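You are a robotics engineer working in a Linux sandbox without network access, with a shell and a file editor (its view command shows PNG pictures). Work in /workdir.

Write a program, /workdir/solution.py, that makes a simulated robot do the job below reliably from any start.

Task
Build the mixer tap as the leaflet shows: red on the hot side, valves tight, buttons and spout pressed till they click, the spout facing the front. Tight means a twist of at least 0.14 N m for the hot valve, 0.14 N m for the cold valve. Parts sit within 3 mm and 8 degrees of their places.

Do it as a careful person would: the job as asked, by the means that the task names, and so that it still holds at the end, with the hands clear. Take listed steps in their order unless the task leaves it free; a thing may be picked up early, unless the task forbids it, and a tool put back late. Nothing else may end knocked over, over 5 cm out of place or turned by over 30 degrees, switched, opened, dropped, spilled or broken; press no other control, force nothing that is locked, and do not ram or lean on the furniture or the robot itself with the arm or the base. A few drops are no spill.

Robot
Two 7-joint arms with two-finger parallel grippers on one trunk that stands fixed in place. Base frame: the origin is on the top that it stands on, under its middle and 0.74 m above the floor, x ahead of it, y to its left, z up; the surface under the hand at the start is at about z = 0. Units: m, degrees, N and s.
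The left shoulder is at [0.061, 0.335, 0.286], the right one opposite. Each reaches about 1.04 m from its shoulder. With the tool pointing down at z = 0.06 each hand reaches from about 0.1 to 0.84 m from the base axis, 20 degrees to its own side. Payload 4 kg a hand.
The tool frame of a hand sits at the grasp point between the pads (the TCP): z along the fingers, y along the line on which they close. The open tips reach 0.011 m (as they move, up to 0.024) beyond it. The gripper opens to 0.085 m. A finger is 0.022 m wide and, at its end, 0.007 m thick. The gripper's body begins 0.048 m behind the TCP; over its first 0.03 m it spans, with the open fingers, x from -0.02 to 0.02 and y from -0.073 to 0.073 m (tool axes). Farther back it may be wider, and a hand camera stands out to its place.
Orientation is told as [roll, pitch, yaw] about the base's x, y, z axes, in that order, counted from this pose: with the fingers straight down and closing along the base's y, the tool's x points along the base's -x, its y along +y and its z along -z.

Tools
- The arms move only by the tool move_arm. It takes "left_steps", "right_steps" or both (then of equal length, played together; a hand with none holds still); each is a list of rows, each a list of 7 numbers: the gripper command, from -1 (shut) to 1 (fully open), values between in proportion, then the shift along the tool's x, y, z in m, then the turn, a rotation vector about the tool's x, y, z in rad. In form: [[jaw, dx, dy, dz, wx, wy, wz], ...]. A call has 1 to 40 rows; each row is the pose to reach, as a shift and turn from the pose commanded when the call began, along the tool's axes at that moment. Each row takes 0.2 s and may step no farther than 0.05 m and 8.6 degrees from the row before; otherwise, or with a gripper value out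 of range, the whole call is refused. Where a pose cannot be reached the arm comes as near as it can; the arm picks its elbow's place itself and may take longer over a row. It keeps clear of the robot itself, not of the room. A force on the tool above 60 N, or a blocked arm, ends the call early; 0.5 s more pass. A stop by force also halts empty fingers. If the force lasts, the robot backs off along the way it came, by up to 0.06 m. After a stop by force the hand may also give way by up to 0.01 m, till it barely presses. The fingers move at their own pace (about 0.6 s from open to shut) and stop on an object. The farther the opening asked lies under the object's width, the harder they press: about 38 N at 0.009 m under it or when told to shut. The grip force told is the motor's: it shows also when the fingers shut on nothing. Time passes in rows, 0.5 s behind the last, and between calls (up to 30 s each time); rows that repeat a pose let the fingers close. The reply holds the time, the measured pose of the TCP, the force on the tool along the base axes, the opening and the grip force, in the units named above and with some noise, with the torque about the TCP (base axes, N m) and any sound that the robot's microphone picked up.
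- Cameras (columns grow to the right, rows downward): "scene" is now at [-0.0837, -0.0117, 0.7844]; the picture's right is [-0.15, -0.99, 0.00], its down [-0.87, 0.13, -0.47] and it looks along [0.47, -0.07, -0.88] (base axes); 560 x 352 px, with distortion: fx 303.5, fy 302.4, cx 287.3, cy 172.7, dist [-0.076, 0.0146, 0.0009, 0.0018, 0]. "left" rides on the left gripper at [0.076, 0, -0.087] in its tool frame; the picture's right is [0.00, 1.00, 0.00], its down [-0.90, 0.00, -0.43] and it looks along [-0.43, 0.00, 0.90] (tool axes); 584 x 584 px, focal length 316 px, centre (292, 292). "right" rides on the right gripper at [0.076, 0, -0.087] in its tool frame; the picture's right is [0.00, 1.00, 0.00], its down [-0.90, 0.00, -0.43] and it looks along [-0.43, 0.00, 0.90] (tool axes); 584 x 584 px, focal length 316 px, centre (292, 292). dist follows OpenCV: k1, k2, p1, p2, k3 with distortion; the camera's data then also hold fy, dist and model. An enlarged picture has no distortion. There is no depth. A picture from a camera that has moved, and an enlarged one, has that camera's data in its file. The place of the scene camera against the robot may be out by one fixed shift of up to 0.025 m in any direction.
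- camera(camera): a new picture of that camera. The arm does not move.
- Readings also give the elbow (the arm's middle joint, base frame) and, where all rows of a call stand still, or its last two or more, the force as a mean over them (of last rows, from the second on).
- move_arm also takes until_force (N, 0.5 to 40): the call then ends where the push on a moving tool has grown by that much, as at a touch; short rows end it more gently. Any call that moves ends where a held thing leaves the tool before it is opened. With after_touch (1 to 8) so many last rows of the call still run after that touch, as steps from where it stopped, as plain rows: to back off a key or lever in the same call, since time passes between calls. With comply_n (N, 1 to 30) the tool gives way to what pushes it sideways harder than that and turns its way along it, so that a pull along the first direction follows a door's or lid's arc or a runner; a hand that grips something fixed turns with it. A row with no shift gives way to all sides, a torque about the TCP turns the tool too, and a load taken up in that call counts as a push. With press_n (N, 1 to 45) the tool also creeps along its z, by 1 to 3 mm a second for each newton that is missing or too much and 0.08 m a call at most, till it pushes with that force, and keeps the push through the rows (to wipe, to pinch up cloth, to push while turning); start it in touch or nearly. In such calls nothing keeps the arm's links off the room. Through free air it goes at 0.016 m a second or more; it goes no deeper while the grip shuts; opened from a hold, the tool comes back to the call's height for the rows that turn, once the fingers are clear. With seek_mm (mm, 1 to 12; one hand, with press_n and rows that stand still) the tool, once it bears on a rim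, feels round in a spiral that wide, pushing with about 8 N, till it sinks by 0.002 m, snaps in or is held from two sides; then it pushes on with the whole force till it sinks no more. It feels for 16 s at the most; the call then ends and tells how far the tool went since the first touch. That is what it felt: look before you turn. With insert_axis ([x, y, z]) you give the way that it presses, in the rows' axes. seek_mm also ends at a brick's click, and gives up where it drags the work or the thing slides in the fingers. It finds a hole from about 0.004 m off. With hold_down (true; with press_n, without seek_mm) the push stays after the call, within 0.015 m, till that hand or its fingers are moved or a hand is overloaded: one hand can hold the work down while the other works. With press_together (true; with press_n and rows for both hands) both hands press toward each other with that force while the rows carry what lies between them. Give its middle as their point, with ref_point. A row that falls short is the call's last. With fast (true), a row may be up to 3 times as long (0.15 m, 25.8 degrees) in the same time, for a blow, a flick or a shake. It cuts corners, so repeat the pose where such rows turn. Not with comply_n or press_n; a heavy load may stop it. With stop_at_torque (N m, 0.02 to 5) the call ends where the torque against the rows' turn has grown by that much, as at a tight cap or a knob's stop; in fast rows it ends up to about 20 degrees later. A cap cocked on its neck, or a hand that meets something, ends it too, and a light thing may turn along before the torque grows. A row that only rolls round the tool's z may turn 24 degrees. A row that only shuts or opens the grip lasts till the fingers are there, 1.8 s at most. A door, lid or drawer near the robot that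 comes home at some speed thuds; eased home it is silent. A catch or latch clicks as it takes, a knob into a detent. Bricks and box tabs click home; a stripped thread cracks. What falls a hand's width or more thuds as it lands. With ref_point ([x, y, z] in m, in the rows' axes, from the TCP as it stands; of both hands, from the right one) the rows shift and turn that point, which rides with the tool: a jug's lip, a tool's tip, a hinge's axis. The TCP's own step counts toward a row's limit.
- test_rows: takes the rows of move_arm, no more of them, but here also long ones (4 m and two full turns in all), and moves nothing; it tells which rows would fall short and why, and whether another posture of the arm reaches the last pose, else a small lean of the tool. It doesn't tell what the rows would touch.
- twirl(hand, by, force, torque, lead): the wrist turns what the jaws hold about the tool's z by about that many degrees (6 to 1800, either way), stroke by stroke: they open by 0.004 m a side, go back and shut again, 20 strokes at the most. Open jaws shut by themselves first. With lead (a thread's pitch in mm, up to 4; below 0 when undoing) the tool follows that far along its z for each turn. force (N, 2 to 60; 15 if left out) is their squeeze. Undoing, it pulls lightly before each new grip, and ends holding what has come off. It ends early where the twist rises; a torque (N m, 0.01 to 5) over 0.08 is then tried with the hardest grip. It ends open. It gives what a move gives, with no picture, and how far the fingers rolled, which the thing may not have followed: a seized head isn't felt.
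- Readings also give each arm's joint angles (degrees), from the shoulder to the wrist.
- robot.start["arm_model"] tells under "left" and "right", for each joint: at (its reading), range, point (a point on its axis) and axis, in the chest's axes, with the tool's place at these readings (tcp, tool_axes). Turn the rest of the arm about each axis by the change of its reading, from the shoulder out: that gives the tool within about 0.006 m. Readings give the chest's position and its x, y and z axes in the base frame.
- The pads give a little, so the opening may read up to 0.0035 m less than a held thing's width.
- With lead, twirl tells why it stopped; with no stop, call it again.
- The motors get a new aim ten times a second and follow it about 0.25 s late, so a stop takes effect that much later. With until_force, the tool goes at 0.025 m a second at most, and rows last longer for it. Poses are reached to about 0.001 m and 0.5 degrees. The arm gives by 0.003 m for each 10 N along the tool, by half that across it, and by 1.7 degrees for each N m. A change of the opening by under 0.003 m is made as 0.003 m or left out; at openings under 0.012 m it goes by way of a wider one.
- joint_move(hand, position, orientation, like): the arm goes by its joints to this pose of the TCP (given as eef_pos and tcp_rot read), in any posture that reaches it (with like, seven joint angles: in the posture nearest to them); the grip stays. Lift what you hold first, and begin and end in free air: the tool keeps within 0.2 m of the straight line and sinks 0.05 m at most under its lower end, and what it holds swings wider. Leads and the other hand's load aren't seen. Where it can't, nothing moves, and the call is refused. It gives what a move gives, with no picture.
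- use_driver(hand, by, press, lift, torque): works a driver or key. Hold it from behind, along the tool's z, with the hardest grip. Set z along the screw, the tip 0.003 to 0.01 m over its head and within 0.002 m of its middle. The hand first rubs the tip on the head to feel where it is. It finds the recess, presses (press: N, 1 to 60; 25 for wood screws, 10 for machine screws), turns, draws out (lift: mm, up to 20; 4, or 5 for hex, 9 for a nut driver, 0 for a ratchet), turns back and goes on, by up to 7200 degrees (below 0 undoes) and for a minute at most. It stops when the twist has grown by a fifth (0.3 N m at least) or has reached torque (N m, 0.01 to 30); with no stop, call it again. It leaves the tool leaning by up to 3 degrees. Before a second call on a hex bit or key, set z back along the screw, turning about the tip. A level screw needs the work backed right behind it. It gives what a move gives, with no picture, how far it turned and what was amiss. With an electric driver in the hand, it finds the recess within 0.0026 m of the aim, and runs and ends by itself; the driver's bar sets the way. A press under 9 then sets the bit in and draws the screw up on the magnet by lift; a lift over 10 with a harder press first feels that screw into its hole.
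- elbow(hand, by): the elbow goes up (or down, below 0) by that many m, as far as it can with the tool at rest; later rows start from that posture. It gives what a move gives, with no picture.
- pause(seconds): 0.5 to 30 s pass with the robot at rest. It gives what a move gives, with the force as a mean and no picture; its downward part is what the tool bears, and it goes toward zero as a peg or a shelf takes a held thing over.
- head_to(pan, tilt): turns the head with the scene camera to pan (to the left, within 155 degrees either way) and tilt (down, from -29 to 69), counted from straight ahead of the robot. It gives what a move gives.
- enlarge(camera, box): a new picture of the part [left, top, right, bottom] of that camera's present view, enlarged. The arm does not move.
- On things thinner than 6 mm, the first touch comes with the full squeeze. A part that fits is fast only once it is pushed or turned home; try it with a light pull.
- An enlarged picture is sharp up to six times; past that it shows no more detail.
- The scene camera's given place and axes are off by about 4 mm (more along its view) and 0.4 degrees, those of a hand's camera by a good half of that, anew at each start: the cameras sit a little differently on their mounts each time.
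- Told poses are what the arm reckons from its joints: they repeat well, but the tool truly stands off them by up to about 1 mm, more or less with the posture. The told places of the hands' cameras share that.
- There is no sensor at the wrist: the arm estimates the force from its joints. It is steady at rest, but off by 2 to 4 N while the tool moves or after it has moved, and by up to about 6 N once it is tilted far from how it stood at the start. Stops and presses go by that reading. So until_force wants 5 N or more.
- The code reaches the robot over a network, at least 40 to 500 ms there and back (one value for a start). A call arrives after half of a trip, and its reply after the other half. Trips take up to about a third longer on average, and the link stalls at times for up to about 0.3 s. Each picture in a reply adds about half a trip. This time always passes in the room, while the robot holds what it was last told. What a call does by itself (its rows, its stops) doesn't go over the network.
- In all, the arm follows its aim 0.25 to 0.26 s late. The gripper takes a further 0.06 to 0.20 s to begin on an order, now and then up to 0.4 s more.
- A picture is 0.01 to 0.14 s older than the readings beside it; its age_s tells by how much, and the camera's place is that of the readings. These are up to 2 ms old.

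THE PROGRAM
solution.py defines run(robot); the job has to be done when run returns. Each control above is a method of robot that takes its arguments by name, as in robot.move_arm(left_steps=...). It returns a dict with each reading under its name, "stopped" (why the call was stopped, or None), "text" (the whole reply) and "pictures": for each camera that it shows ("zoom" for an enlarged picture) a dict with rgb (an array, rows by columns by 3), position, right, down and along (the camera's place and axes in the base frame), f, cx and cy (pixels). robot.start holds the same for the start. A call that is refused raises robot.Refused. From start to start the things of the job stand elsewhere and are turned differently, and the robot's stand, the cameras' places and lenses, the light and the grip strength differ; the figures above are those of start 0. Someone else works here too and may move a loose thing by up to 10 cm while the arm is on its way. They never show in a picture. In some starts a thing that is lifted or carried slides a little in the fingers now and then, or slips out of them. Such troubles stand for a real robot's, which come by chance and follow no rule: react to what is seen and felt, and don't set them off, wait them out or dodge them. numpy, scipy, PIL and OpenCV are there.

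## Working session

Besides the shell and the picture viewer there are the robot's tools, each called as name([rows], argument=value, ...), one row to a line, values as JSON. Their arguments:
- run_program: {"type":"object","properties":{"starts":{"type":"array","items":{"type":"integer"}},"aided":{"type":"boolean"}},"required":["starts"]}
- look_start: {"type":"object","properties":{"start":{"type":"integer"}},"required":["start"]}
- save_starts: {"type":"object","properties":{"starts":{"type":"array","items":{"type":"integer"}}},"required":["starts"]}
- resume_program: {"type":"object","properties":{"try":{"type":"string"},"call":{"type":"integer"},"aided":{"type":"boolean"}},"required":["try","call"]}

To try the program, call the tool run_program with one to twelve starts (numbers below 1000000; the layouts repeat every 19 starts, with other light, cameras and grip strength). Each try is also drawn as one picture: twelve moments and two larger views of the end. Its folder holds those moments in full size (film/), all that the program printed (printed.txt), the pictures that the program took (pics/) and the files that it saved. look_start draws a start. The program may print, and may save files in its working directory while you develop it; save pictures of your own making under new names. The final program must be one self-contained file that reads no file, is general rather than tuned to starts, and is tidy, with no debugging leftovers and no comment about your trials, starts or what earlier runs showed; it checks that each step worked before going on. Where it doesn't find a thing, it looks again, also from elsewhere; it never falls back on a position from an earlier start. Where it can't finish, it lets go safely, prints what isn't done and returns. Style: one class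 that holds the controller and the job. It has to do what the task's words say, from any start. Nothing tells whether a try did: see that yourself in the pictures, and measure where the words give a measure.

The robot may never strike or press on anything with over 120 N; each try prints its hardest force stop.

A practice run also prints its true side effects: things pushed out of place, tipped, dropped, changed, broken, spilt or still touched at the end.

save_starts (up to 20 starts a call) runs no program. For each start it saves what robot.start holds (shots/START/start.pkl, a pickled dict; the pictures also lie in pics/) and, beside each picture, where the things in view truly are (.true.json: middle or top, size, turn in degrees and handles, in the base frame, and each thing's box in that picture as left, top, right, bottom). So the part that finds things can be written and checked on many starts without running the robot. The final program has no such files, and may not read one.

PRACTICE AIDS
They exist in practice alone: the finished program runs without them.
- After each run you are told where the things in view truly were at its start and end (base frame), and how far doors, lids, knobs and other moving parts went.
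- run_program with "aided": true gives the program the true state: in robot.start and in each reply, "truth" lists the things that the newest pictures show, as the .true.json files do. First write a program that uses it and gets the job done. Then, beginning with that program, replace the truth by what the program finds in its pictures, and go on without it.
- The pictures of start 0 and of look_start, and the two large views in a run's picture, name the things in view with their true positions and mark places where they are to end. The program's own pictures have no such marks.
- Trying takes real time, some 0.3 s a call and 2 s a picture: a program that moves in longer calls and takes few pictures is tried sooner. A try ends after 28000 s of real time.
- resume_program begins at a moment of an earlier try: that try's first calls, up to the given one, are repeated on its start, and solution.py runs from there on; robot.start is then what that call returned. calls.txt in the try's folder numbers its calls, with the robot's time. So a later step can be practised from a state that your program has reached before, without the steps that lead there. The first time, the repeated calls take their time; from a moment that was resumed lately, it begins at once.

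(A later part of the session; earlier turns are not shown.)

run_program(starts=[190,191,192,193,194,195,196,197,198,199,200,201], aided=true)

```text
start 190: the program ran to its end; ended at 1084 s after 532 calls; force stops 0; side effects: none; picture: runs/025_start190/film.png
truly, at the start (base frame, m): fibre washer middle [0.24, 0.175, 0.023], turned -90.0 degrees; valve cover middle [0.336, 0.346, 0.031], turned -148.0 degrees; cross handle middle [0.454, 0.337, 0.016], turned -164.0 degrees; fibre washer middle [0.24, -0.195, 0.023], turned -90.0 degrees; valve cover middle [0.222, -0.347, 0.036], turned 136.0 degrees; cross handle middle [0.309, -0.346, 0.021], turned -36.0 degrees; spout ring middle [0.434, -0.128, 0.019], turned -75.0 degrees; hot valve middle [0.315, 0.175, 0.046], turned -90.0 degrees; hot button middle [0.405, 0.219, 0.018], turned 5.0 degrees; cold valve middle [0.315, -0.195, 0.046], turned -90.0 degrees; cold button middle [0.405, -0.27, 0.018], turned -90.0 degrees; spout middle [0.4, 0.037, 0.03], turned 20.0 degrees; tap leaflet middle [0.6, -0.028, 0.133], turned -90.0 degrees; tap parts board middle [0.325, -0.01, 0.014], turned -90.0 degrees; tap body middle [0.265, -0.01, 0.045], turned -90.0 degrees
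truly, at the end (base frame, m): valve cover middle [0.264, 0.065, 0.072], turned 34.0 degrees; cross handle middle [0.264, 0.066, 0.104], turned -179.0 degrees; valve cover middle [0.265, -0.086, 0.072], turned -179.0 degrees; cross handle middle [0.265, -0.086, 0.104], turned 0.0 degrees; spout ring middle [0.265, -0.009, 0.055], turned -45.0 degrees; hot valve middle [0.265, 0.066, 0.088], turned -90.0 degrees; hot button middle [0.265, 0.066, 0.12], turned -39.0 degrees; cold button middle [0.265, -0.086, 0.12], turned -45.0 degrees; spout middle [0.222, -0.01, 0.151], turned -89.0 degrees
cold handle: it is not where it was expected
hot handle: it is not where it was expected
The tap is built.
[1083.6 c531 cpu121] end

start 191: the program ran to its end; ended at 847 s after 435 calls; force stops 0; side effects: none; picture: runs/025_start191/film.png
truly, at the start (base frame, m): fibre washer middle [0.24, 0.175, 0.023], turned -90.0 degrees; valve cover middle [0.469, 0.357, 0.023], turned 137.0 degrees; cross handle middle [0.301, 0.279, 0.021], turned 164.0 degrees; fibre washer middle [0.24, -0.195, 0.023], turned -90.0 degrees; valve cover middle [0.167, -0.276, 0.024], turned 105.0 degrees; cross handle middle [0.263, -0.31, 0.021], turned -106.0 degrees; spout ring middle [0.38, -0.115, 0.019], turned 22.0 degrees; hot valve middle [0.315, 0.175, 0.046], turned -90.0 degrees; hot button middle [0.405, 0.25, 0.018], turned -90.0 degrees; cold valve middle [0.315, -0.195, 0.046], turned -90.0 degrees; cold button middle [0.388, -0.282, 0.018], turned -65.0 degrees; spout middle [0.4, 0.037, 0.03], turned 20.0 degrees; tap leaflet middle [0.596, -0.077, 0.133], turned -91.0 degrees; tap body middle [0.265, -0.01, 0.045], turned -90.0 degrees; tap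 parts board middle [0.325, -0.01, 0.014], turned -90.0 degrees
truly, at the end (base frame, m): fibre washer middle [0.265, 0.066, 0.068], turned -120.0 degrees; valve cover middle [0.265, 0.065, 0.072], turned 57.0 degrees; cross handle middle [0.265, 0.066, 0.104], turned -180.0 degrees; fibre washer middle [0.264, -0.086, 0.068], turned -75.0 degrees; valve cover middle [0.265, -0.087, 0.072], turned -177.0 degrees; cross handle middle [0.264, -0.086, 0.104], turned 0.0 degrees; spout ring middle [0.265, -0.01, 0.055], turned 53.0 degrees; hot valve middle [0.265, 0.066, 0.088], turned -150.0 degrees; hot button middle [0.265, 0.066, 0.12], turned -150.0 degrees; cold valve middle [0.265, -0.086, 0.088], turned -36.0 degrees; cold button middle [0.265, -0.086, 0.12], turned -35.0 degrees; spout middle [0.222, -0.01, 0.151], turned -90.0 degrees; tap leaflet middle [0.596, -0.077, 0.133], turned -91.0 degrees
ring: it slipped out of the fingers
The tap is built.
[ 847.3 c434 cpu50] end

start 192: the program ran to its end; ended at 963 s after 418 calls; force stops 0; side effects: none; picture: runs/025_start192/film.png
truly, at the start (base frame, m): fibre washer middle [0.29, 0.275, 0.023], turned -90.0 degrees; valve cover middle [0.308, 0.405, 0.036], turned -7.0 degrees; cross handle middle [0.439, 0.444, 0.011], turned 112.0 degrees; fibre washer middle [0.29, -0.095, 0.023], turned -90.0 degrees; valve cover middle [0.275, -0.214, 0.036], turned -114.0 degrees; cross handle middle [0.48, -0.264, 0.014], turned 160.0 degrees; spout ring middle [0.485, -0.063, 0.019], turned 168.0 degrees; hot valve middle [0.365, 0.275, 0.046], turned -90.0 degrees; hot button middle [0.455, 0.35, 0.018], turned -90.0 degrees; cold valve middle [0.365, -0.095, 0.046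], turned -90.0 degrees; cold button middle [0.436, -0.175, 0.018], turned 8.0 degrees; spout middle [0.45, 0.137, 0.03], turned 20.0 degrees; tap leaflet middle [0.634, 0.027, 0.133], turned -92.0 degrees; tap parts board middle [0.375, 0.09, 0.014], turned -90.0 degrees; tap body middle [0.315, 0.09, 0.045], turned -90.0 degrees
truly, at the end (base frame, m): fibre washer middle [0.316, 0.166, 0.068], turned -90.0 degrees; valve cover middle [0.315, 0.166, 0.072], turned -112.0 degrees; cross handle middle [0.315, 0.166, 0.104], turned 91.0 degrees; valve cover middle [0.315, 0.013, 0.072], turned -129.0 degrees; cross handle middle [0.314, 0.014, 0.104], turned -89.0 degrees; spout ring middle [0.316, 0.09, 0.055], turned -178.0 degrees; hot valve middle [0.315, 0.166, 0.088], turned -150.0 degrees; hot button middle [0.315, 0.166, 0.12], turned -120.0 degrees; cold button middle [0.315, 0.014, 0.12], turned 23.0 degrees; spout middle [0.272, 0.09, 0.151], turned -90.0 degrees; tap body middle [0.315, 0.09, 0.045], turned -90.0 degrees; tap parts board middle [0.375, 0.09, 0.014], turned -90.0 degrees
The tap is built.
[ 962.9 c418 cpu49] end

start 193: the program ran to its end; ended at 896 s after 428 calls; force stops 0; side effects: none; picture: runs/025_start193/film.png
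truly, at the start (base frame, m): fibre washer middle [0.29, 0.275, 0.023], turned -90.0 degrees; valve cover middle [0.295, 0.365, 0.036], turned -90.0 degrees; cross handle middle [0.436, 0.421, 0.021], turned 170.0 degrees; fibre washer middle [0.29, -0.095, 0.023], turned -90.0 degrees; valve cover middle [0.228, -0.22, 0.03], turned 55.0 degrees; cross handle middle [0.326, -0.221, 0.021], turned 49.0 degrees; spout ring middle [0.478, -0.025, 0.019], turned -32.0 degrees; hot valve middle [0.365, 0.275, 0.046], turned -90.0 degrees; hot button middle [0.443, 0.323, 0.018], turned -90.0 degrees; cold valve middle [0.365, -0.095, 0.046], turned -90.0 degrees; cold button middle [0.442, -0.133, 0.018], turned 39.0 degrees; spout middle [0.45, 0.137, 0.03], turned 20.0 degrees; tap body middle [0.315, 0.09, 0.045], turned -90.0 degrees; tap leaflet middle [0.628, 0.094, 0.133], turned -91.0 degrees; tap parts board middle [0.375, 0.09, 0.014], turned -90.0 degrees
truly, at the end (base frame, m): fibre washer middle [0.315, 0.166, 0.068], turned -90.0 degrees; valve cover middle [0.316, 0.166, 0.072], turned -90.0 degrees; cross handle middle [0.316, 0.166, 0.104], turned 90.0 degrees; fibre washer middle [0.315, 0.013, 0.068], turned -90.0 degrees; valve cover middle [0.315, 0.014, 0.072], turned -6.0 degrees; cross handle middle [0.314, 0.014, 0.104], turned 92.0 degrees; spout ring middle [0.315, 0.09, 0.055], turned -2.0 degrees; hot valve middle [0.315, 0.166, 0.088], turned -150.0 degrees; hot button middle [0.315, 0.166, 0.12], turned -104.0 degrees; cold valve middle [0.315, 0.014, 0.088], turned -90.0 degrees; cold button middle [0.315, 0.014, 0.12], turned 40.0 degrees; spout middle [0.272, 0.089, 0.151], turned -89.0 degrees; tap body middle [0.315, 0.09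, 0.045], turned -90.0 degrees; tap parts board middle [0.375, 0.09, 0.014], turned -90.0 degrees
The tap is built.
[ 895.5 c428 cpu45] end

start 194: the program ran to its end; ended at 897 s after 429 calls; force stops 0; side effects: none; picture: runs/025_start194/film.png
truly, at the start (base frame, m): fibre washer middle [0.24, 0.175, 0.023], turned -90.0 degrees; valve cover middle [0.405, 0.346, 0.031], turned 74.0 degrees; cross handle middle [0.317, 0.318, 0.021], turned -89.0 degrees; fibre washer middle [0.24, -0.195, 0.023], turned -90.0 degrees; valve cover middle [0.191, -0.369, 0.029], turned 40.0 degrees; cross handle middle [0.325, -0.321, 0.021], turned 150.0 degrees; spout ring middle [0.391, -0.153, 0.019], turned -135.0 degrees; hot valve middle [0.315, 0.175, 0.046], turned -90.0 degrees; hot button middle [0.419, 0.232, 0.018], turned 174.0 degrees; cold valve middle [0.315, -0.195, 0.046], turned -90.0 degrees; cold button middle [0.403, -0.281, 0.018], turned -90.0 degrees; spout middle [0.4, 0.037, 0.03], turned 20.0 degrees; tap leaflet middle [0.596, 0.046, 0.133], turned -91.0 degrees; tap parts board middle [0.325, -0.01, 0.014], turned -90.0 degrees; tap body middle [0.265, -0.01, 0.045], turned -90.0 degrees
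truly, at the end (base frame, m): fibre washer middle [0.266, 0.067, 0.068], turned -120.0 degrees; valve cover middle [0.266, 0.066, 0.072], turned -73.0 degrees; cross handle middle [0.266, 0.066, 0.104], turned -180.0 degrees; fibre washer middle [0.265, -0.086, 0.068], turned -75.0 degrees; valve cover middle [0.265, -0.086, 0.072], turned 130.0 degrees; cross handle middle [0.265, -0.086, 0.104], turned 180.0 degrees; spout ring middle [0.265, -0.01, 0.055], turned -89.0 degrees; hot valve middle [0.265, 0.066, 0.088], turned -150.0 degrees; hot button middle [0.265, 0.066, 0.12], turned 98.0 degrees; cold valve middle [0.265, -0.086, 0.088], turned -30.0 degrees; cold button middle [0.265, -0.086, 0.12], turned -11.0 degrees; spout middle [0.222, -0.01, 0.151], turned -89.0 degrees
The tap is built.
[ 897.0 c429 cpu51] end

start 195: the program ran to its end; ended at 980 s after 482 calls; force stops 0; side effects: none; picture: runs/025_start195/film.png
truly, at the start (base frame, m): fibre washer middle [0.29, 0.225, 0.023], turned -90.0 degrees; valve cover middle [0.295, 0.315, 0.036], turned -90.0 degrees; cross handle middle [0.361, 0.373, 0.021], turned 4.0 degrees; fibre washer middle [0.29, -0.145, 0.023], turned -90.0 degrees; valve cover middle [0.286, -0.271, 0.036], turned 150.0 degrees; cross handle middle [0.399, -0.224, 0.021], turned -80.0 degrees; spout ring middle [0.412, -0.087, 0.019], turned -81.0 degrees; hot valve middle [0.365, 0.225, 0.046], turned -90.0 degrees; hot button middle [0.455, 0.3, 0.018], turned -90.0 degrees; cold valve middle [0.365, -0.145, 0.046], turned -90.0 degrees; cold button middle [0.455, -0.22, 0.018], turned -90.0 degrees; spout middle [0.45, 0.087, 0.03], turned 20.0 degrees; tap body middle [0.315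, 0.04, 0.045], turned -90.0 degrees; tap parts board middle [0.375, 0.04, 0.014], turned -90.0 degrees; tap leaflet middle [0.641, 0.032, 0.133], turned -87.0 degrees
truly, at the end (base frame, m): fibre washer middle [0.315, 0.115, 0.068], turned -105.0 degrees; valve cover middle [0.315, 0.117, 0.072], turned -104.0 degrees; cross handle middle [0.315, 0.117, 0.104], turned -90.0 degrees; valve cover middle [0.315, -0.037, 0.072], turned -166.0 degrees; cross handle middle [0.316, -0.036, 0.104], turned -90.0 degrees; spout ring middle [0.316, 0.04, 0.055], turned -51.0 degrees; hot valve middle [0.315, 0.116, 0.088], turned -150.0 degrees; hot button middle [0.315, 0.116, 0.12], turned -120.0 degrees; cold valve middle [0.315, -0.036, 0.088], turned -88.0 degrees; cold button middle [0.315, -0.036, 0.12], turned -45.0 degrees; spout middle [0.272, 0.039, 0.151], turned -88.0 degrees
cold valve: it slipped out of the fingers
hot cover: it is not where it was expected
ring: it slipped out of the fingers
The tap is built.
[ 979.5 c482 cpu72] end

start 196: the program ran to its end; ended at 875 s after 464 calls; force stops 0; side effects: none; picture: runs/025_start196/film.png
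truly, at the start (base frame, m): fibre washer middle [0.29, 0.225, 0.023], turned -90.0 degrees; valve cover middle [0.295, 0.315, 0.036], turned -90.0 degrees; cross handle middle [0.375, 0.315, 0.021], turned -110.0 degrees; fibre washer middle [0.29, -0.145, 0.023], turned -90.0 degrees; valve cover middle [0.251, -0.322, 0.029], turned 96.0 degrees; cross handle middle [0.4, -0.28, 0.021], turned 137.0 degrees; spout ring middle [0.477, -0.058, 0.019], turned 142.0 degrees; hot valve middle [0.365, 0.225, 0.046], turned -90.0 degrees; hot button middle [0.463, 0.266, 0.018], turned -35.0 degrees; cold valve middle [0.365, -0.145, 0.046], turned -90.0 degrees; cold button middle [0.446, -0.199, 0.018], turned -146.0 degrees; spout middle [0.45, 0.087, 0.03], turned 20.0 degrees; tap leaflet middle [0.628, 0.036, 0.133], turned -91.0 degrees; tap parts board middle [0.375, 0.04, 0.014], turned -90.0 degrees; tap body middle [0.315, 0.04, 0.045], turned -90.0 degrees
truly, at the end (base frame, m): valve cover middle [0.316, 0.116, 0.072], turned -114.0 degrees; cross handle middle [0.316, 0.116, 0.104], turned 180.0 degrees; valve cover middle [0.315, -0.036, 0.072], turned 105.0 degrees; cross handle middle [0.315, -0.036, 0.104], turned 179.0 degrees; spout ring middle [0.315, 0.04, 0.055], turned 172.0 degrees; hot valve middle [0.315, 0.116, 0.088], turned -150.0 degrees; hot button middle [0.315, 0.116, 0.12], turned -69.0 degrees; cold button middle [0.315, -0.036, 0.12], turned -116.0 degrees; spout middle [0.272, 0.039, 0.151], turned -89.0 degrees
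hot cover: there is no way to grasp it
cold cover: it slipped out of the fingers
The tap is built.
[ 875.0 c464 cpu79] end

start 197: the program ran to its end; ended at 868 s after 452 calls; force stops 0; side effects: none; picture: runs/025_start197/film.png
truly, at the start (base frame, m): fibre washer middle [0.29, 0.275, 0.023], turned -90.0 degrees; valve cover middle [0.295, 0.365, 0.036], turned -90.0 degrees; cross handle middle [0.372, 0.384, 0.021], turned -56.0 degrees; fibre washer middle [0.29, -0.095, 0.023], turned -90.0 degrees; valve cover middle [0.219, -0.224, 0.033], turned 42.0 degrees; cross handle middle [0.363, -0.218, 0.021], turned 171.0 degrees; spout ring middle [0.435, -0.087, 0.019], turned 178.0 degrees; hot valve middle [0.365, 0.275, 0.046], turned -90.0 degrees; hot button middle [0.469, 0.31, 0.018], turned 39.0 degrees; cold valve middle [0.365, -0.095, 0.046], turned -90.0 degrees; cold button middle [0.46, -0.141, 0.018], turned 90.0 degrees; spout middle [0.45, 0.137, 0.03], turned 20.0 degrees; tap leaflet middle [0.63, 0.16, 0.133], turned -92.0 degrees; tap body middle [0.315, 0.09, 0.045], turned -90.0 degrees; tap parts board middle [0.375, 0.09, 0.014], turned -90.0 degrees
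truly, at the end (base frame, m): fibre washer middle [0.315, 0.167, 0.068], turned -90.0 degrees; valve cover middle [0.316, 0.166, 0.072], turned -90.0 degrees; cross handle middle [0.316, 0.166, 0.104], turned -90.0 degrees; fibre washer middle [0.315, 0.013, 0.068], turned -106.0 degrees; valve cover middle [0.315, 0.014, 0.072], turned -41.0 degrees; cross handle middle [0.315, 0.013, 0.104], turned -180.0 degrees; spout ring middle [0.316, 0.09, 0.055], turned -152.0 degrees; hot valve middle [0.315, 0.166, 0.088], turned -150.0 degrees; hot button middle [0.315, 0.166, 0.12], turned 19.0 degrees; cold valve middle [0.315, 0.014, 0.088], turned -90.0 degrees; cold button middle [0.315, 0.014, 0.12], turned 134.0 degrees; spout middle [0.272, 0.09, 0.151], turned -90.0 degrees; tap leaflet middle [0.63, 0.16, 0.133], turned -92.0 degrees; tap body middle [0.315, 0.09, 0.045], turned -90.0 degrees; tap parts board middle [0.375, 0.09, 0.014], turned -90.0 degrees
The tap is built.
[ 868.3 c452 cpu46] end

start 198: the program ran to its end; ended at 850 s after 445 calls; force stops 0; side effects: none; picture: runs/025_start198/film.png
truly, at the start (base frame, m): fibre washer middle [0.29, 0.275, 0.023], turned -90.0 degrees; valve cover middle [0.362, 0.367, 0.036], turned -51.0 degrees; cross handle middle [0.472, 0.426, 0.021], turned -80.0 degrees; fibre washer middle [0.29, -0.095, 0.023], turned -90.0 degrees; valve cover middle [0.298, -0.17, 0.036], turned -177.0 degrees; cross handle middle [0.471, -0.242, 0.021], turned 64.0 degrees; spout ring middle [0.468, -0.025, 0.019], turned 83.0 degrees; hot valve middle [0.365, 0.275, 0.046], turned -90.0 degrees; hot button middle [0.453, 0.328, 0.018], turned -98.0 degrees; cold valve middle [0.365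, -0.095, 0.046], turned -90.0 degrees; cold button middle [0.463, -0.143, 0.018], turned 33.0 degrees; spout middle [0.45, 0.137, 0.03], turned 20.0 degrees; tap body middle [0.315, 0.09, 0.045], turned -90.0 degrees; tap parts board middle [0.375, 0.09, 0.014], turned -90.0 degrees; tap leaflet middle [0.631, 0.117, 0.133], turned -91.0 degrees
truly, at the end (base frame, m): fibre washer middle [0.315, 0.165, 0.068], turned -90.0 degrees; valve cover middle [0.316, 0.166, 0.072], turned -110.0 degrees; cross handle middle [0.316, 0.166, 0.104], turned -90.0 degrees; fibre washer middle [0.315, 0.014, 0.068], turned -90.0 degrees; valve cover middle [0.315, 0.014, 0.072], turned 164.0 degrees; cross handle middle [0.315, 0.015, 0.104], turned 90.0 degrees; spout ring middle [0.316, 0.089, 0.055], turned 101.0 degrees; hot valve middle [0.315, 0.166, 0.088], turned -152.0 degrees; hot button middle [0.315, 0.166, 0.12], turned -129.0 degrees; cold valve middle [0.315, 0.014, 0.088], turned -91.0 degrees; cold button middle [0.315, 0.014, 0.12], turned 78.0 degrees; spout middle [0.272, 0.089, 0.151], turned -88.0 degrees; tap body middle [0.315, 0.09, 0.045], turned -90.0 degrees; tap leaflet middle [0.631, 0.117, 0.133], turned -91.0 degrees; tap parts board middle [0.375, 0.09, 0.014], turned -90.0 degrees
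spout: the fingers met something
The tap is built.
[ 850.3 c445 cpu47] end

start 199: the program ran to its end; ended at 940 s after 420 calls; force stops 0; side effects: none; picture: runs/025_start199/film.png
truly, at the start (base frame, m): fibre washer middle [0.29, 0.125, 0.023], turned -90.0 degrees; valve cover middle [0.295, 0.215, 0.036], turned -90.0 degrees; cross handle middle [0.392, 0.242, 0.021], turned 82.0 degrees; fibre washer middle [0.29, -0.245, 0.023], turned -90.0 degrees; valve cover middle [0.298, -0.382, 0.036], turned -7.0 degrees; cross handle middle [0.408, -0.394, 0.021], turned -33.0 degrees; spout ring middle [0.502, -0.221, 0.019], turned -13.0 degrees; hot valve middle [0.365, 0.125, 0.046], turned -90.0 degrees; hot button middle [0.46, 0.193, 0.018], turned 125.0 degrees; cold valve middle [0.365, -0.245, 0.046], turned -90.0 degrees; cold button middle [0.474, -0.297, 0.018], turned -72.0 degrees; spout middle [0.45, -0.013, 0.03], turned 20.0 degrees; tap leaflet middle [0.64, -0.06, 0.133], turned -90.0 degrees; tap body middle [0.315, -0.06, 0.045], turned -90.0 degrees; tap parts board middle [0.375, -0.06, 0.014], turned -90.0 degrees
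truly, at the end (base frame, m): fibre washer middle [0.314, 0.016, 0.068], turned -105.0 degrees; valve cover middle [0.316, 0.015, 0.072], turned -120.0 degrees; cross handle middle [0.316, 0.016, 0.104], turned 90.0 degrees; fibre washer middle [0.315, -0.137, 0.068], turned -60.0 degrees; valve cover middle [0.315, -0.136, 0.072], turned 23.0 degrees; cross handle middle [0.315, -0.136, 0.104], turned 1.0 degrees; spout ring middle [0.315, -0.06, 0.055], turned 17.0 degrees; hot valve middle [0.315, 0.016, 0.088], turned -90.0 degrees; hot button middle [0.315, 0.016, 0.12], turned 95.0 degrees; cold valve middle [0.315, -0.136, 0.088], turned -89.0 degrees; cold button middle [0.315, -0.136, 0.12], turned -43.0 degrees; spout middle [0.272, -0.061, 0.151], turned -89.0 degrees
The tap is built.
[ 940.0 c420 cpu43] end

start 200: the program ran to its end; ended at 877 s after 444 calls; force stops 0; side effects: none; picture: runs/025_start200/film.png
truly, at the start (base frame, m): fibre washer middle [0.24, 0.175, 0.023], turned -90.0 degrees; valve cover middle [0.413, 0.373, 0.023], turned -177.0 degrees; cross handle middle [0.257, 0.344, 0.014], turned 156.0 degrees; fibre washer middle [0.24, -0.195, 0.023], turned -90.0 degrees; valve cover middle [0.17, -0.245, 0.029], turned -7.0 degrees; cross handle middle [0.44, -0.333, 0.021], turned 92.0 degrees; spout ring middle [0.355, -0.123, 0.019], turned 94.0 degrees; hot valve middle [0.315, 0.175, 0.046], turned -90.0 degrees; hot button middle [0.405, 0.217, 0.018], turned 145.0 degrees; cold valve middle [0.315, -0.195, 0.046], turned -90.0 degrees; cold button middle [0.397, -0.272, 0.018], turned 11.0 degrees; spout middle [0.4, 0.037, 0.03], turned 20.0 degrees; tap leaflet middle [0.59, -0.049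, 0.133], turned -91.0 degrees; tap parts board middle [0.325, -0.01, 0.014], turned -90.0 degrees; tap body middle [0.265, -0.01, 0.045], turned -90.0 degrees
truly, at the end (base frame, m): valve cover middle [0.264, 0.066, 0.072], turned -26.0 degrees; cross handle middle [0.265, 0.066, 0.104], turned 0.0 degrees; valve cover middle [0.264, -0.086, 0.072], turned -68.0 degrees; cross handle middle [0.265, -0.085, 0.104], turned 90.0 degrees; spout ring middle [0.264, -0.011, 0.055], turned 125.0 degrees; hot valve middle [0.265, 0.066, 0.088], turned -90.0 degrees; hot button middle [0.265, 0.066, 0.12], turned 100.0 degrees; cold button middle [0.265, -0.086, 0.12], turned 27.0 degrees; spout middle [0.222, -0.01, 0.151], turned -90.0 degrees
The tap is built.
[ 876.5 c443 cpu57] end

start 201: the program ran to its end; ended at 890 s after 401 calls; force stops 0; side effects: none; picture: runs/025_start201/film.png
truly, at the start (base frame, m): fibre washer middle [0.29, 0.225, 0.023], turned -90.0 degrees; valve cover middle [0.349, 0.289, 0.036], turned 93.0 degrees; cross handle middle [0.457, 0.375, 0.021], turned -90.0 degrees; fibre washer middle [0.29, -0.145, 0.023], turned -90.0 degrees; valve cover middle [0.254, -0.261, 0.036], turned 52.0 degrees; cross handle middle [0.41, -0.298, 0.021], turned -174.0 degrees; spout ring middle [0.474, -0.064, 0.019], turned -81.0 degrees; hot valve middle [0.365, 0.225, 0.046], turned -90.0 degrees; hot button middle [0.449, 0.266, 0.018], turned -44.0 degrees; cold valve middle [0.365, -0.145, 0.046], turned -90.0 degrees; cold button middle [0.457, -0.197, 0.018], turned -169.0 degrees; spout middle [0.45, 0.087, 0.03], turned 20.0 degrees; tap leaflet middle [0.625, 0.082, 0.133], turned -89.0 degrees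; tap body middle [0.315, 0.04, 0.045], turned -90.0 degrees; tap parts board middle [0.375, 0.04, 0.014], turned -90.0 degrees
truly, at the end (base frame, m): fibre washer middle [0.315, 0.116, 0.068], turned -105.0 degrees; valve cover middle [0.315, 0.115, 0.072], turned 48.0 degrees; cross handle middle [0.315, 0.116, 0.104], turned -89.0 degrees; valve cover middle [0.316, -0.036, 0.072], turned 52.0 degrees; cross handle middle [0.315, -0.036, 0.104], turned -90.0 degrees; spout ring middle [0.315, 0.04, 0.055], turned -66.0 degrees; hot valve middle [0.315, 0.116, 0.088], turned -150.0 degrees; hot button middle [0.315, 0.116, 0.12], turned -74.0 degrees; cold button middle [0.315, -0.036, 0.12], turned -139.0 degrees; spout middle [0.272, 0.04, 0.151], turned -90.0 degrees
The tap is built.
[ 890.3 c401 cpu46] end
```

```bash
cd /workdir; for d in runs/025_*; do echo "$d snaps $(grep -c 'heard: snap' $d/log.txt) other: $(grep heard $d/log.txt | grep -v snap | sed 's/.*heard: //' | sort | uniq -c | tr '\n' ';') detours $(grep -c detour $d/log.txt) setdowns $(grep -c set_down $d/log.txt) nips: $(grep "stop_at_torque': 0.3" $d/log.txt | sed 's/.*went \[[^]]*\] //' | awk '{printf "%s/%s ", $1, $NF}' | tr -d ']')"; done; awk '/== hot cover/,/done hot cover/' runs/025_start196/log.txt | grep -v "gap " | cut -c1-170 | head -50
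```

```text
runs/025_start190 snaps 3 other:  detours 0 setdowns 0 nips: 6.6/-0.15 2.8/-0.04 4.1/0.08 0.6/-0.09 
runs/025_start191 snaps 3 other:  detours 0 setdowns 0 nips: 3.8/0.12 9.8/0.04 6.5/-0.2 2.5/-0.13 
runs/025_start192 snaps 3 other:  detours 0 setdowns 1 nips: 4.1/-0.09 2.9/0.13 5.8/-0.21 1.2/-0.26 
runs/025_start193 snaps 3 other:  detours 0 setdowns 0 nips: 8.7/0.25 1.3/0.06 5.3/0.0 0.8/-0.31 
runs/025_start194 snaps 3 other:  detours 0 setdowns 0 nips: 2.6/0.01 5.4/0.03 12.1/-0.15 1.0/-0.26 
runs/025_start195 snaps 3 other:  detours 0 setdowns 0 nips: 14.6/0.06 0.6/-0.06 1.9/-0.23 1.8/-0.17 
runs/025_start196 snaps 3 other:  detours 0 setdowns 0 nips: 3.5/-0.05 1.5/-0.11 6.0/-0.14 0.8/-0.22 
runs/025_start197 snaps 3 other:  detours 0 setdowns 0 nips: 12.3/-0.04 0.3/-0.1 16.3/0.16 1.6/-0.03 
runs/025_start198 snaps 3 other:  detours 0 setdowns 0 nips: 14.2/-0.17 0.9/-0.23 6.4/-0.05 1.1/0.0 
runs/025_start199 snaps 3 other:  detours 0 setdowns 0 nips: 10.6/-0.33 1.3/-0.29 19.3/-0.25 0.6/-0.11 
runs/025_start200 snaps 3 other:  detours 0 setdowns 1 nips: 59.9/0.28 1.7/-0.19 3.1/-0.03 7.3/-0.12 1.6/-0.1 
runs/025_start201 snaps 3 other:  detours 0 setdowns 0 nips: 3.8/-0.1 8.0/-0.09 1.6/-0.45 2.5/-0.19 
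[ 427.3 c160 cpu22] == hot cover
      look#49x1 cover seen 0.53 [278.8 284.1  47.7] t180.0 h-84 | err [ -3.2   7.1 -11.8] true tilt 0 yaw -90.0
        feel TOUCH [-0.1  0.1 38.2] 0.3
        feel TOUCH [ 24.9 -18.7   3. ] 0.5
hot cover: there is no way to grasp it
[ 445.2 c169 cpu24] dump 5 take < fetch < install < install < attempt
[ 445.2 c169 cpu24] == hot cover
[ 447.5 c183 cpu38] search
      look#63x1 cover seen 0.69 [264.5 278.5  12. ] t0.0 h0 | err [-0.5  0.5  0.5] true tilt 0 yaw -84.0
        feel  [-0.4  0.6  0.1] 0.2
        feel  [ 0.2  0.1 -0.2] 0.2
        feel  [-0.5 -0.1  0. ] 0.3
[ 476.4 c190 cpu39] grasped cover left lean 20 cost 30.0 opening 0.0468 tool [266.2 275.   50.8] t20.0 h120
        feel  [ 0.2  0.2 -0.1] 0.0
      hold#64 moved 0.8 seen [0.8, 0.8, 0.8, 0.8, 0.8] d [0.2 0.2 0.2] tilt 0.8 spin 0.0 | err [ 0.   0.6 -0.4] true tilt 0 yaw -84.0
      hold#65 moved 0.5 seen [0.75, 0.75, 0.75, 0.75, 0.42] d [-0.4  0.2 -0. ] tilt 0.1 spin -0.0 | err [-0.7  0.3 -0.2] true tilt 1 yaw -114.0
      place#66 [0.8] [ 0.3 -0.3]
        feel  [0.  0.8 0.2] 0.4
      hold#67 moved 0.8 seen [0.74, 0.75, 0.75, 0.51, 0.74] d [ 0.   0.6 -0.4] tilt 0.1 spin 0.0 | err [-1.5  1.1  0.6] true tilt 1 yaw -114.0
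        feel  [-0.3 -0.3  0.2] 0.4
        feel  [-0.2 -0.5  0.3] 0.4
        feel TOUCH [-0.6 -0.1  4.9] 0.3
      look#68x1 cover seen 0.58 [315.4 116.7  48.1] t0.0 h90 | err [-0.6  0.7 -0.4] true tilt 0 yaw -114.0
[ 495.0 c205 cpu40]    done hot cover [0.5 0.2 0.2] t0.0 h90
```

```bash
cd /workdir; awk '/== spout/,/end$/' runs/025_start198/log.txt | cut -c1-170 | head -70; awk '/== cold handle/,/done hot handle/' runs/025_start190/log.txt | grep -v "gap \|feel " | cut -c1-170 | head -70
```

```text
[ 683.3 c336 cpu34] == spout
      look#94x1 spout seen 0.68 [407.1 233.5  26.8] t91.4 h-177 | err [ 0.4  3.1 -3.7] true tilt 90 yaw 19.0
      look#95x1 spout seen 0.50 [406.  234.1  26.5] t90.7 h-176 | err [ 1.2  4.6 -2.6] true tilt 90 yaw 19.0
      look#95x2 spout seen 0.50 [406.8 233.1  28.4] t90.1 h-178 | err [ 0.2  2.7 -0.8] true tilt 90 yaw 19.0
      look#96x1 spout seen 0.60 [405.9 233.8  26.9] t90.2 h-177 | err [ 0.8  4.1 -2.2] true tilt 90 yaw 19.0
      look#96x3 spout seen 0.57 [406.8 233.2  27.9] t90.0 h-179 | err [ 0.3  2.8 -1.3] true tilt 90 yaw 19.0
        feel TOUCH [  0.4 -32.3  27.8] 0.5
spout: the fingers met something
[ 703.2 c347 cpu37] dump 7 grasp < grasp < take < fetch < install < install < attempt
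[ 706.2 c349 cpu37] == spout
[ 710.4 c363 cpu40] search
      look#110x1 spout seen 0.68 [406.9 233.5  27. ] t91.5 h-177 | err [ 0.2  3.  -3.4] true tilt 90 yaw 19.0
      look#111x1 spout seen 0.52 [405.7 234.3  26.4] t90.6 h-176 | err [ 1.   4.8 -2.9] true tilt 90 yaw 19.0
      look#111x2 spout seen 0.50 [406.6 233.   29. ] t90.7 h-178 | err [ 0.1  2.6 -1. ] true tilt 90 yaw 19.0
      look#112x1 spout seen 0.55 [406.1 230.9  29.2] t89.8 h-179 | err [-0.   0.7 -0.1] true tilt 90 yaw 19.0
      look#112x3 spout seen 0.48 [406.5 232.9  29. ] t90.5 h-179 | err [ 0.2  2.6 -1. ] true tilt 90 yaw 19.0
        feel  [-0.3 -0.4 -0. ] 0.2
        feel  [ 0.   0.2 -0.1] 0.3
        feel  [0.1 0.3 0.1] 0.5
[ 737.0 c375 cpu42] grasped spout left lean 50 cost 100.0 opening 0.0196 tool [407.7 121.8  39. ] t40.8 h91
        feel  [-0.8  0.2  0. ] 0.1
      hold#115 moved 3.1 seen [[0.56, 0.27], [0.33, 0.2], [0.11, 0.17], [0.26, 0.18], [0.17, 0.18]] d [-0.1 -1.4 -0.9] tilt 0.4 spin -1.7 | err [ 0.3  1.9 -0.1] true tilt
      hold#118 moved 2.8 seen [[0.62, 0.18], [0.05, 0.19], [0.14, 0.18], [0.14, 0.18], [0.07, 0.18]] d [ 1.6  0.2 -0. ] tilt 0.8 spin 0.2 | err [-0.1  1.5 -1.2] true tilt
      place#119 [0.25] [0. 0.]
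      gap 83.2 [-14.3 -14.3] [1.9, 1.3, -1.6]
        feel  [ 0.1 -0.2  0.5] 0.4
      hold#122 moved 1.3 seen [[0.53, 0.25], [0.06, 0.09], [0.16, 0.16], [0.05, 0.09], [0.21, 0.19]] d [-0.8  0.3  0.4] tilt 0.4 spin -0.2 | err [-0.4  0.  -0.9] true til
        feel  [ 0.6 -0.1 -0.4] 0.2
        feel  [-0.1  0.  -0.4] 0.2
        feel  [0.2 0.1 0.4] 0.3
      gap 1.3 [-0.3 -0.2] [2.3, 1.4, -1.9]
      look#123c spout seen 0.65 [316.1  90.6  58.2] t3.0 h-45 | err [-0.7  0.8 -1.4] true tilt 3 yaw -135.0
      look#124c spout seen 0.46 [315.8  90.9  58.1] t1.2 h-46 | err [ 1.7 -0.8  0.2] true tilt 3 yaw -135.0
      look#125c spout seen 0.41 [315.8  90.9  58. ] t1.2 h-46 | err [ 2.2 -0.9  0.4] true tilt 3 yaw -135.0
        feel  [ 0.3  0.2 -0.2] 0.3
        feel  [-0.3  0.1 -0.5] 0.2
        feel  [ 0.6 -0.3  0.6] 0.2
[ 790.5 c408 cpu45] grasped spout left lean 0 cost 0.0 opening 0.0196 tool [313.6  89.4 210.6] t1.0 h134
[ 793.3 c409 cpu45]      {'stop_at_torque': 1} went [ 1.4 -0.3 -0.1] 46.4 [-0.08, 0.23, 0.04]
      look#126c spout seen 0.45 [315.7  91.1  58.1] t0.7 h1 | err [4.2 1.6 0.4] true tilt 3 yaw -88.0
      look#127c spout seen 0.49 [315.7  91.   58.1] t0.5 h1 | err [4.4 1.5 0.5] true tilt 3 yaw -88.0
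        feel  [ 0.4 -0.7 -0.4] 0.2
        feel  [ 0.4 -0.   0.2] 0.2
        feel  [-0.7  0.3  0.2] 0.2
[ 808.3 c419 cpu46] grasped spout left lean 0 cost 0.0 opening 0.0196 tool [315.   90.3 210.3] t0.6 h-179
[ 810.9 c420 cpu46]     heard: snap
[ 810.9 c420 cpu46]      {'press_n': 20} went [  3.2   0.4 -11.2] 0.5 [0.07, 0.14, 0.17]
      look#128c spout seen 0.45 [315.5  90.9  56.6] t0.6 h1 | err [ 1.5  0.9 -0.3] true tilt 0 yaw -88.0
[ 814.3 c423 cpu46]    done spout [-0.1  0.1 -0. ] t0.6 h1
[ 814.3 c423 cpu46] == cold handle
      look#129c handle seen 0.72 [313.7  14.6  95. ] t1.3 h9 | err [-1.1  0.6  0. ] true tilt 0 yaw 99.0
      look#130c handle seen 0.72 [313.7  14.6  95. ] t1.3 h9 | err [-1.1  0.6  0. ] true tilt 0 yaw 99.0
      look#131c handle seen 0.76 [313.5  14.5  95.1] t1.3 h9 | err [-1.3  0.5  0. ] true tilt 0 yaw 99.0
        feel  [ 0.6 -0.4 -0.6] 0.1
        feel  [-0.6 -0.3 -0.3] 0.3
        feel  [1.1 0.6 0.6] 0.2
[ 836.4 c435 cpu46] grasped handle right lean 10 cost 15.0 opening 0.0364 tool [316.8  13.4 121.1] t10.9 h-36
[ 837.6 c436 cpu46]      {'stop_at_torque': 1} went [ 0.  -0.1  0. ] 9.4 [-0.09, -0.31, -0.18]
      look#132c handle seen 0.75 [314.2  15.3  95.1] t1.3 h-90 | err [-0.8  0.1  0.1] true tilt 0 yaw 90.0
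[ 840.2 c439 cpu46]    done cold handle [-0.2  0.5  0. ] t1.3 h-90
[ 840.2 c439 cpu46] == hot handle
      look#133c handle seen 0.75 [315.5 166.8  95.1] t1.5 h0 | err [-0.8  0.8  0.1] true tilt 0 yaw -90.0
      look#134c handle seen 0.74 [315.5 166.8  95.1] t1.4 h0 | err [-0.7  0.8  0.1] true tilt 0 yaw -90.0
[ 847.1 c444 cpu47]    done hot handle [ 0.1 -0.   0. ] t1.4 h0
The tap is built.
[ 850.3 c445 cpu47] end
[ 546.5 c212 cpu31] == cold handle
      look#63x1 handle seen 0.29 [ 409.3 -271.5   12. ] t0.0 h19 | err [100.3  74.5  -0. ] true tilt 0 yaw -36.0
      look#64x1 handle seen 0.24 [ 406.9 -264.5   12. ] t0.0 h45 | err [97.9 81.6  0. ] true tilt 0 yaw -36.0
      look#65x1 handle seen 0.23 [ 403.9 -271.2   12. ] t0.0 h31 | err [94.9 74.8 -0. ] true tilt 0 yaw -36.0
cold handle: it is not where it was expected
[ 563.6 c222 cpu34] dump 7 locate < locate < take < fetch < install < install < attempt
[ 563.6 c222 cpu34] == cold handle
[ 575.6 c237 cpu46] search
      look#79x1 handle seen 0.63 [ 309.2 -345.2   12. ] t0.0 h54 | err [ 0.2  0.8 -0. ] true tilt 0 yaw -36.0
      look#80x1 handle seen 0.64 [ 309.  -345.3   12. ] t0.0 h54 | err [-0.   0.7 -0. ] true tilt 0 yaw -36.0
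      look#80x2 handle seen 0.63 [ 309.1 -345.3   12. ] t0.0 h54 | err [ 0.1  0.7 -0. ] true tilt 0 yaw -36.0
[ 606.7 c245 cpu48] grasped handle right lean 10 cost 15.0 opening 0.0364 tool [ 312.1 -345.3   38. ] t9.8 h-171
      hold#81 moved 1.0 seen [0.62, 0.61, 0.62, 0.28, 0.61] d [ 0.2 -0.1  0.2] tilt 1.8 spin -0.4 | err [-0.7  1.4 -0.4] true tilt 1 yaw -36.0
      hold#82 moved 1.2 seen [0.68, 0.68, 0.68, 0.69, 0.67] d [-0.1  0.9 -0.2] tilt 0.6 spin 0.4 | err [-0.7 -0.1 -0.6] true tilt 0 yaw 0.0
      place#83 [0.74] [ 0.2 -0.4]
      hold#84 moved 0.8 seen [0.65, 0.64, 0.66, 0.63, 0.62] d [ 0.3 -0.6 -0.3] tilt 0.3 spin -0.0 | err [-0.2  0.5  0.4] true tilt 0 yaw 0.0
      look#85x1 handle seen 0.59 [264.9 -85.5  93.8] t0.0 h180 | err [-1.1  0.5 -1.2] true tilt 0 yaw 0.0
[ 625.1 c260 cpu49]    done cold handle [-0.1  0.2 -1.2] t0.0 h180
[ 625.1 c260 cpu49] == hot handle
      look#86x1 handle seen 0.21 [460.2 313.4  21. ] t48.3 h66 | err [  7.5 -18.3  12. ] true tilt 44 yaw -164.0
      look#87x1 handle seen 0.37 [451.  330.8   9.1] t45.4 h115 | err [-1.7 -1.2  0.4] true tilt 44 yaw -164.0
      look#88x1 handle seen 0.38 [451.8 330.    9.8] t45.4 h116 | err [-1.  -2.   1.1] true tilt 44 yaw -164.0
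hot handle: it is not where it was expected
[ 646.6 c270 cpu52] dump 7 locate < locate < take < fetch < install < install < attempt
[ 646.6 c270 cpu52] == hot handle
[ 651.7 c284 cpu63] search
[ 670.7 c287 cpu67] search
[ 681.1 c291 cpu70] search
[ 690.0 c295 cpu74] search
[ 699.8 c299 cpu78] search
[ 710.2 c303 cpu81] search
[ 719.4 c307 cpu84] search
[ 729.3 c311 cpu87] search
[ 738.8 c315 cpu90] search
[ 748.1 c319 cpu93] search
[ 758.2 c323 cpu97] search
[ 769.0 c327 cpu101] search
      look#113x1 handle seen 0.56 [452.  331.1   9.3] t45.2 h115 | err [-0.9 -0.9  0.6] true tilt 44 yaw -164.0
      look#114x1 handle seen 0.63 [452.  331.5   9.2] t44.3 h115 | err [-0.9 -0.6  0.6] true tilt 44 yaw -164.0
      look#114x2 handle seen 0.63 [452.1 331.4   8.4] t44.6 h115 | err [-0.8 -0.6 -0.2] true tilt 44 yaw -164.0
[ 791.1 c337 cpu103] grasped handle left lean 20 cost 30.0 opening 0.0371 tool [456.3 344.8  29.6] t24.7 h70
      hold#115 moved 1.1 seen [0.47, 0.47, 0.48, 0.48, 0.47] d [ 0.   0.1 -0.3] tilt 1.5 spin -1.3 | err [-0.7 -0.5 -0.5] true tilt 43 yaw -164.0
      hold#116 moved 0.7 seen [0.56, 0.56, 0.56, 0.56, 0.42] d [-0.  -0.1 -0.1] tilt 0.9 spin 0.9 | err [-0.4  0.7  0.2] true tilt 1 yaw -179.0
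      place#117 [0.69] [-0.3 -0.7]
      hold#118 moved 1.0 seen [0.55, 0.54, 0.55, 0.55, 0.41] d [ 0.4 -0.3  0.7] tilt 0.2 spin -0.0 | err [-1.  -0.2 -1.3] true tilt 1 yaw 180.0
      look#119x1 handle seen 0.52 [263.2  66.8  94.7] t0.0 h1 | err [-0.8  0.8 -0.3] true tilt 0 yaw -179.0
[ 811.8 c352 cpu104]    done hot handle [ 0.1  1.1 -0.3] t0.0 h1
[1066.7 c520 cpu121] == cold handle
      look#166c handle seen 0.71 [264.4 -85.5  95. ] t0.2 h180 | err [-0.6  0.5  0. ] true tilt 0 yaw 0.0
      look#167c handle seen 0.71 [264.4 -85.5  95. ] t0.1 h180 | err [-0.6  0.6  0. ] true tilt 0 yaw 0.0
[1071.5 c525 cpu121]    done cold handle [ 0.4 -0.2  0. ] t0.1 h180
[1071.5 c525 cpu121] == hot handle
      look#168c handle seen 0.74 [262.9  66.3  95. ] t1.1 h1 | err [-0.9  0.2 -0. ] true tilt 0 yaw -179.0
      look#169c handle seen 0.74 [262.9  66.4  95. ] t1.1 h1 | err [-0.9  0.3  0. ] true tilt 0 yaw -179.0
[1079.6 c530 cpu121]    done hot handle [0.1 0.1 0. ] t1.1 h1
```

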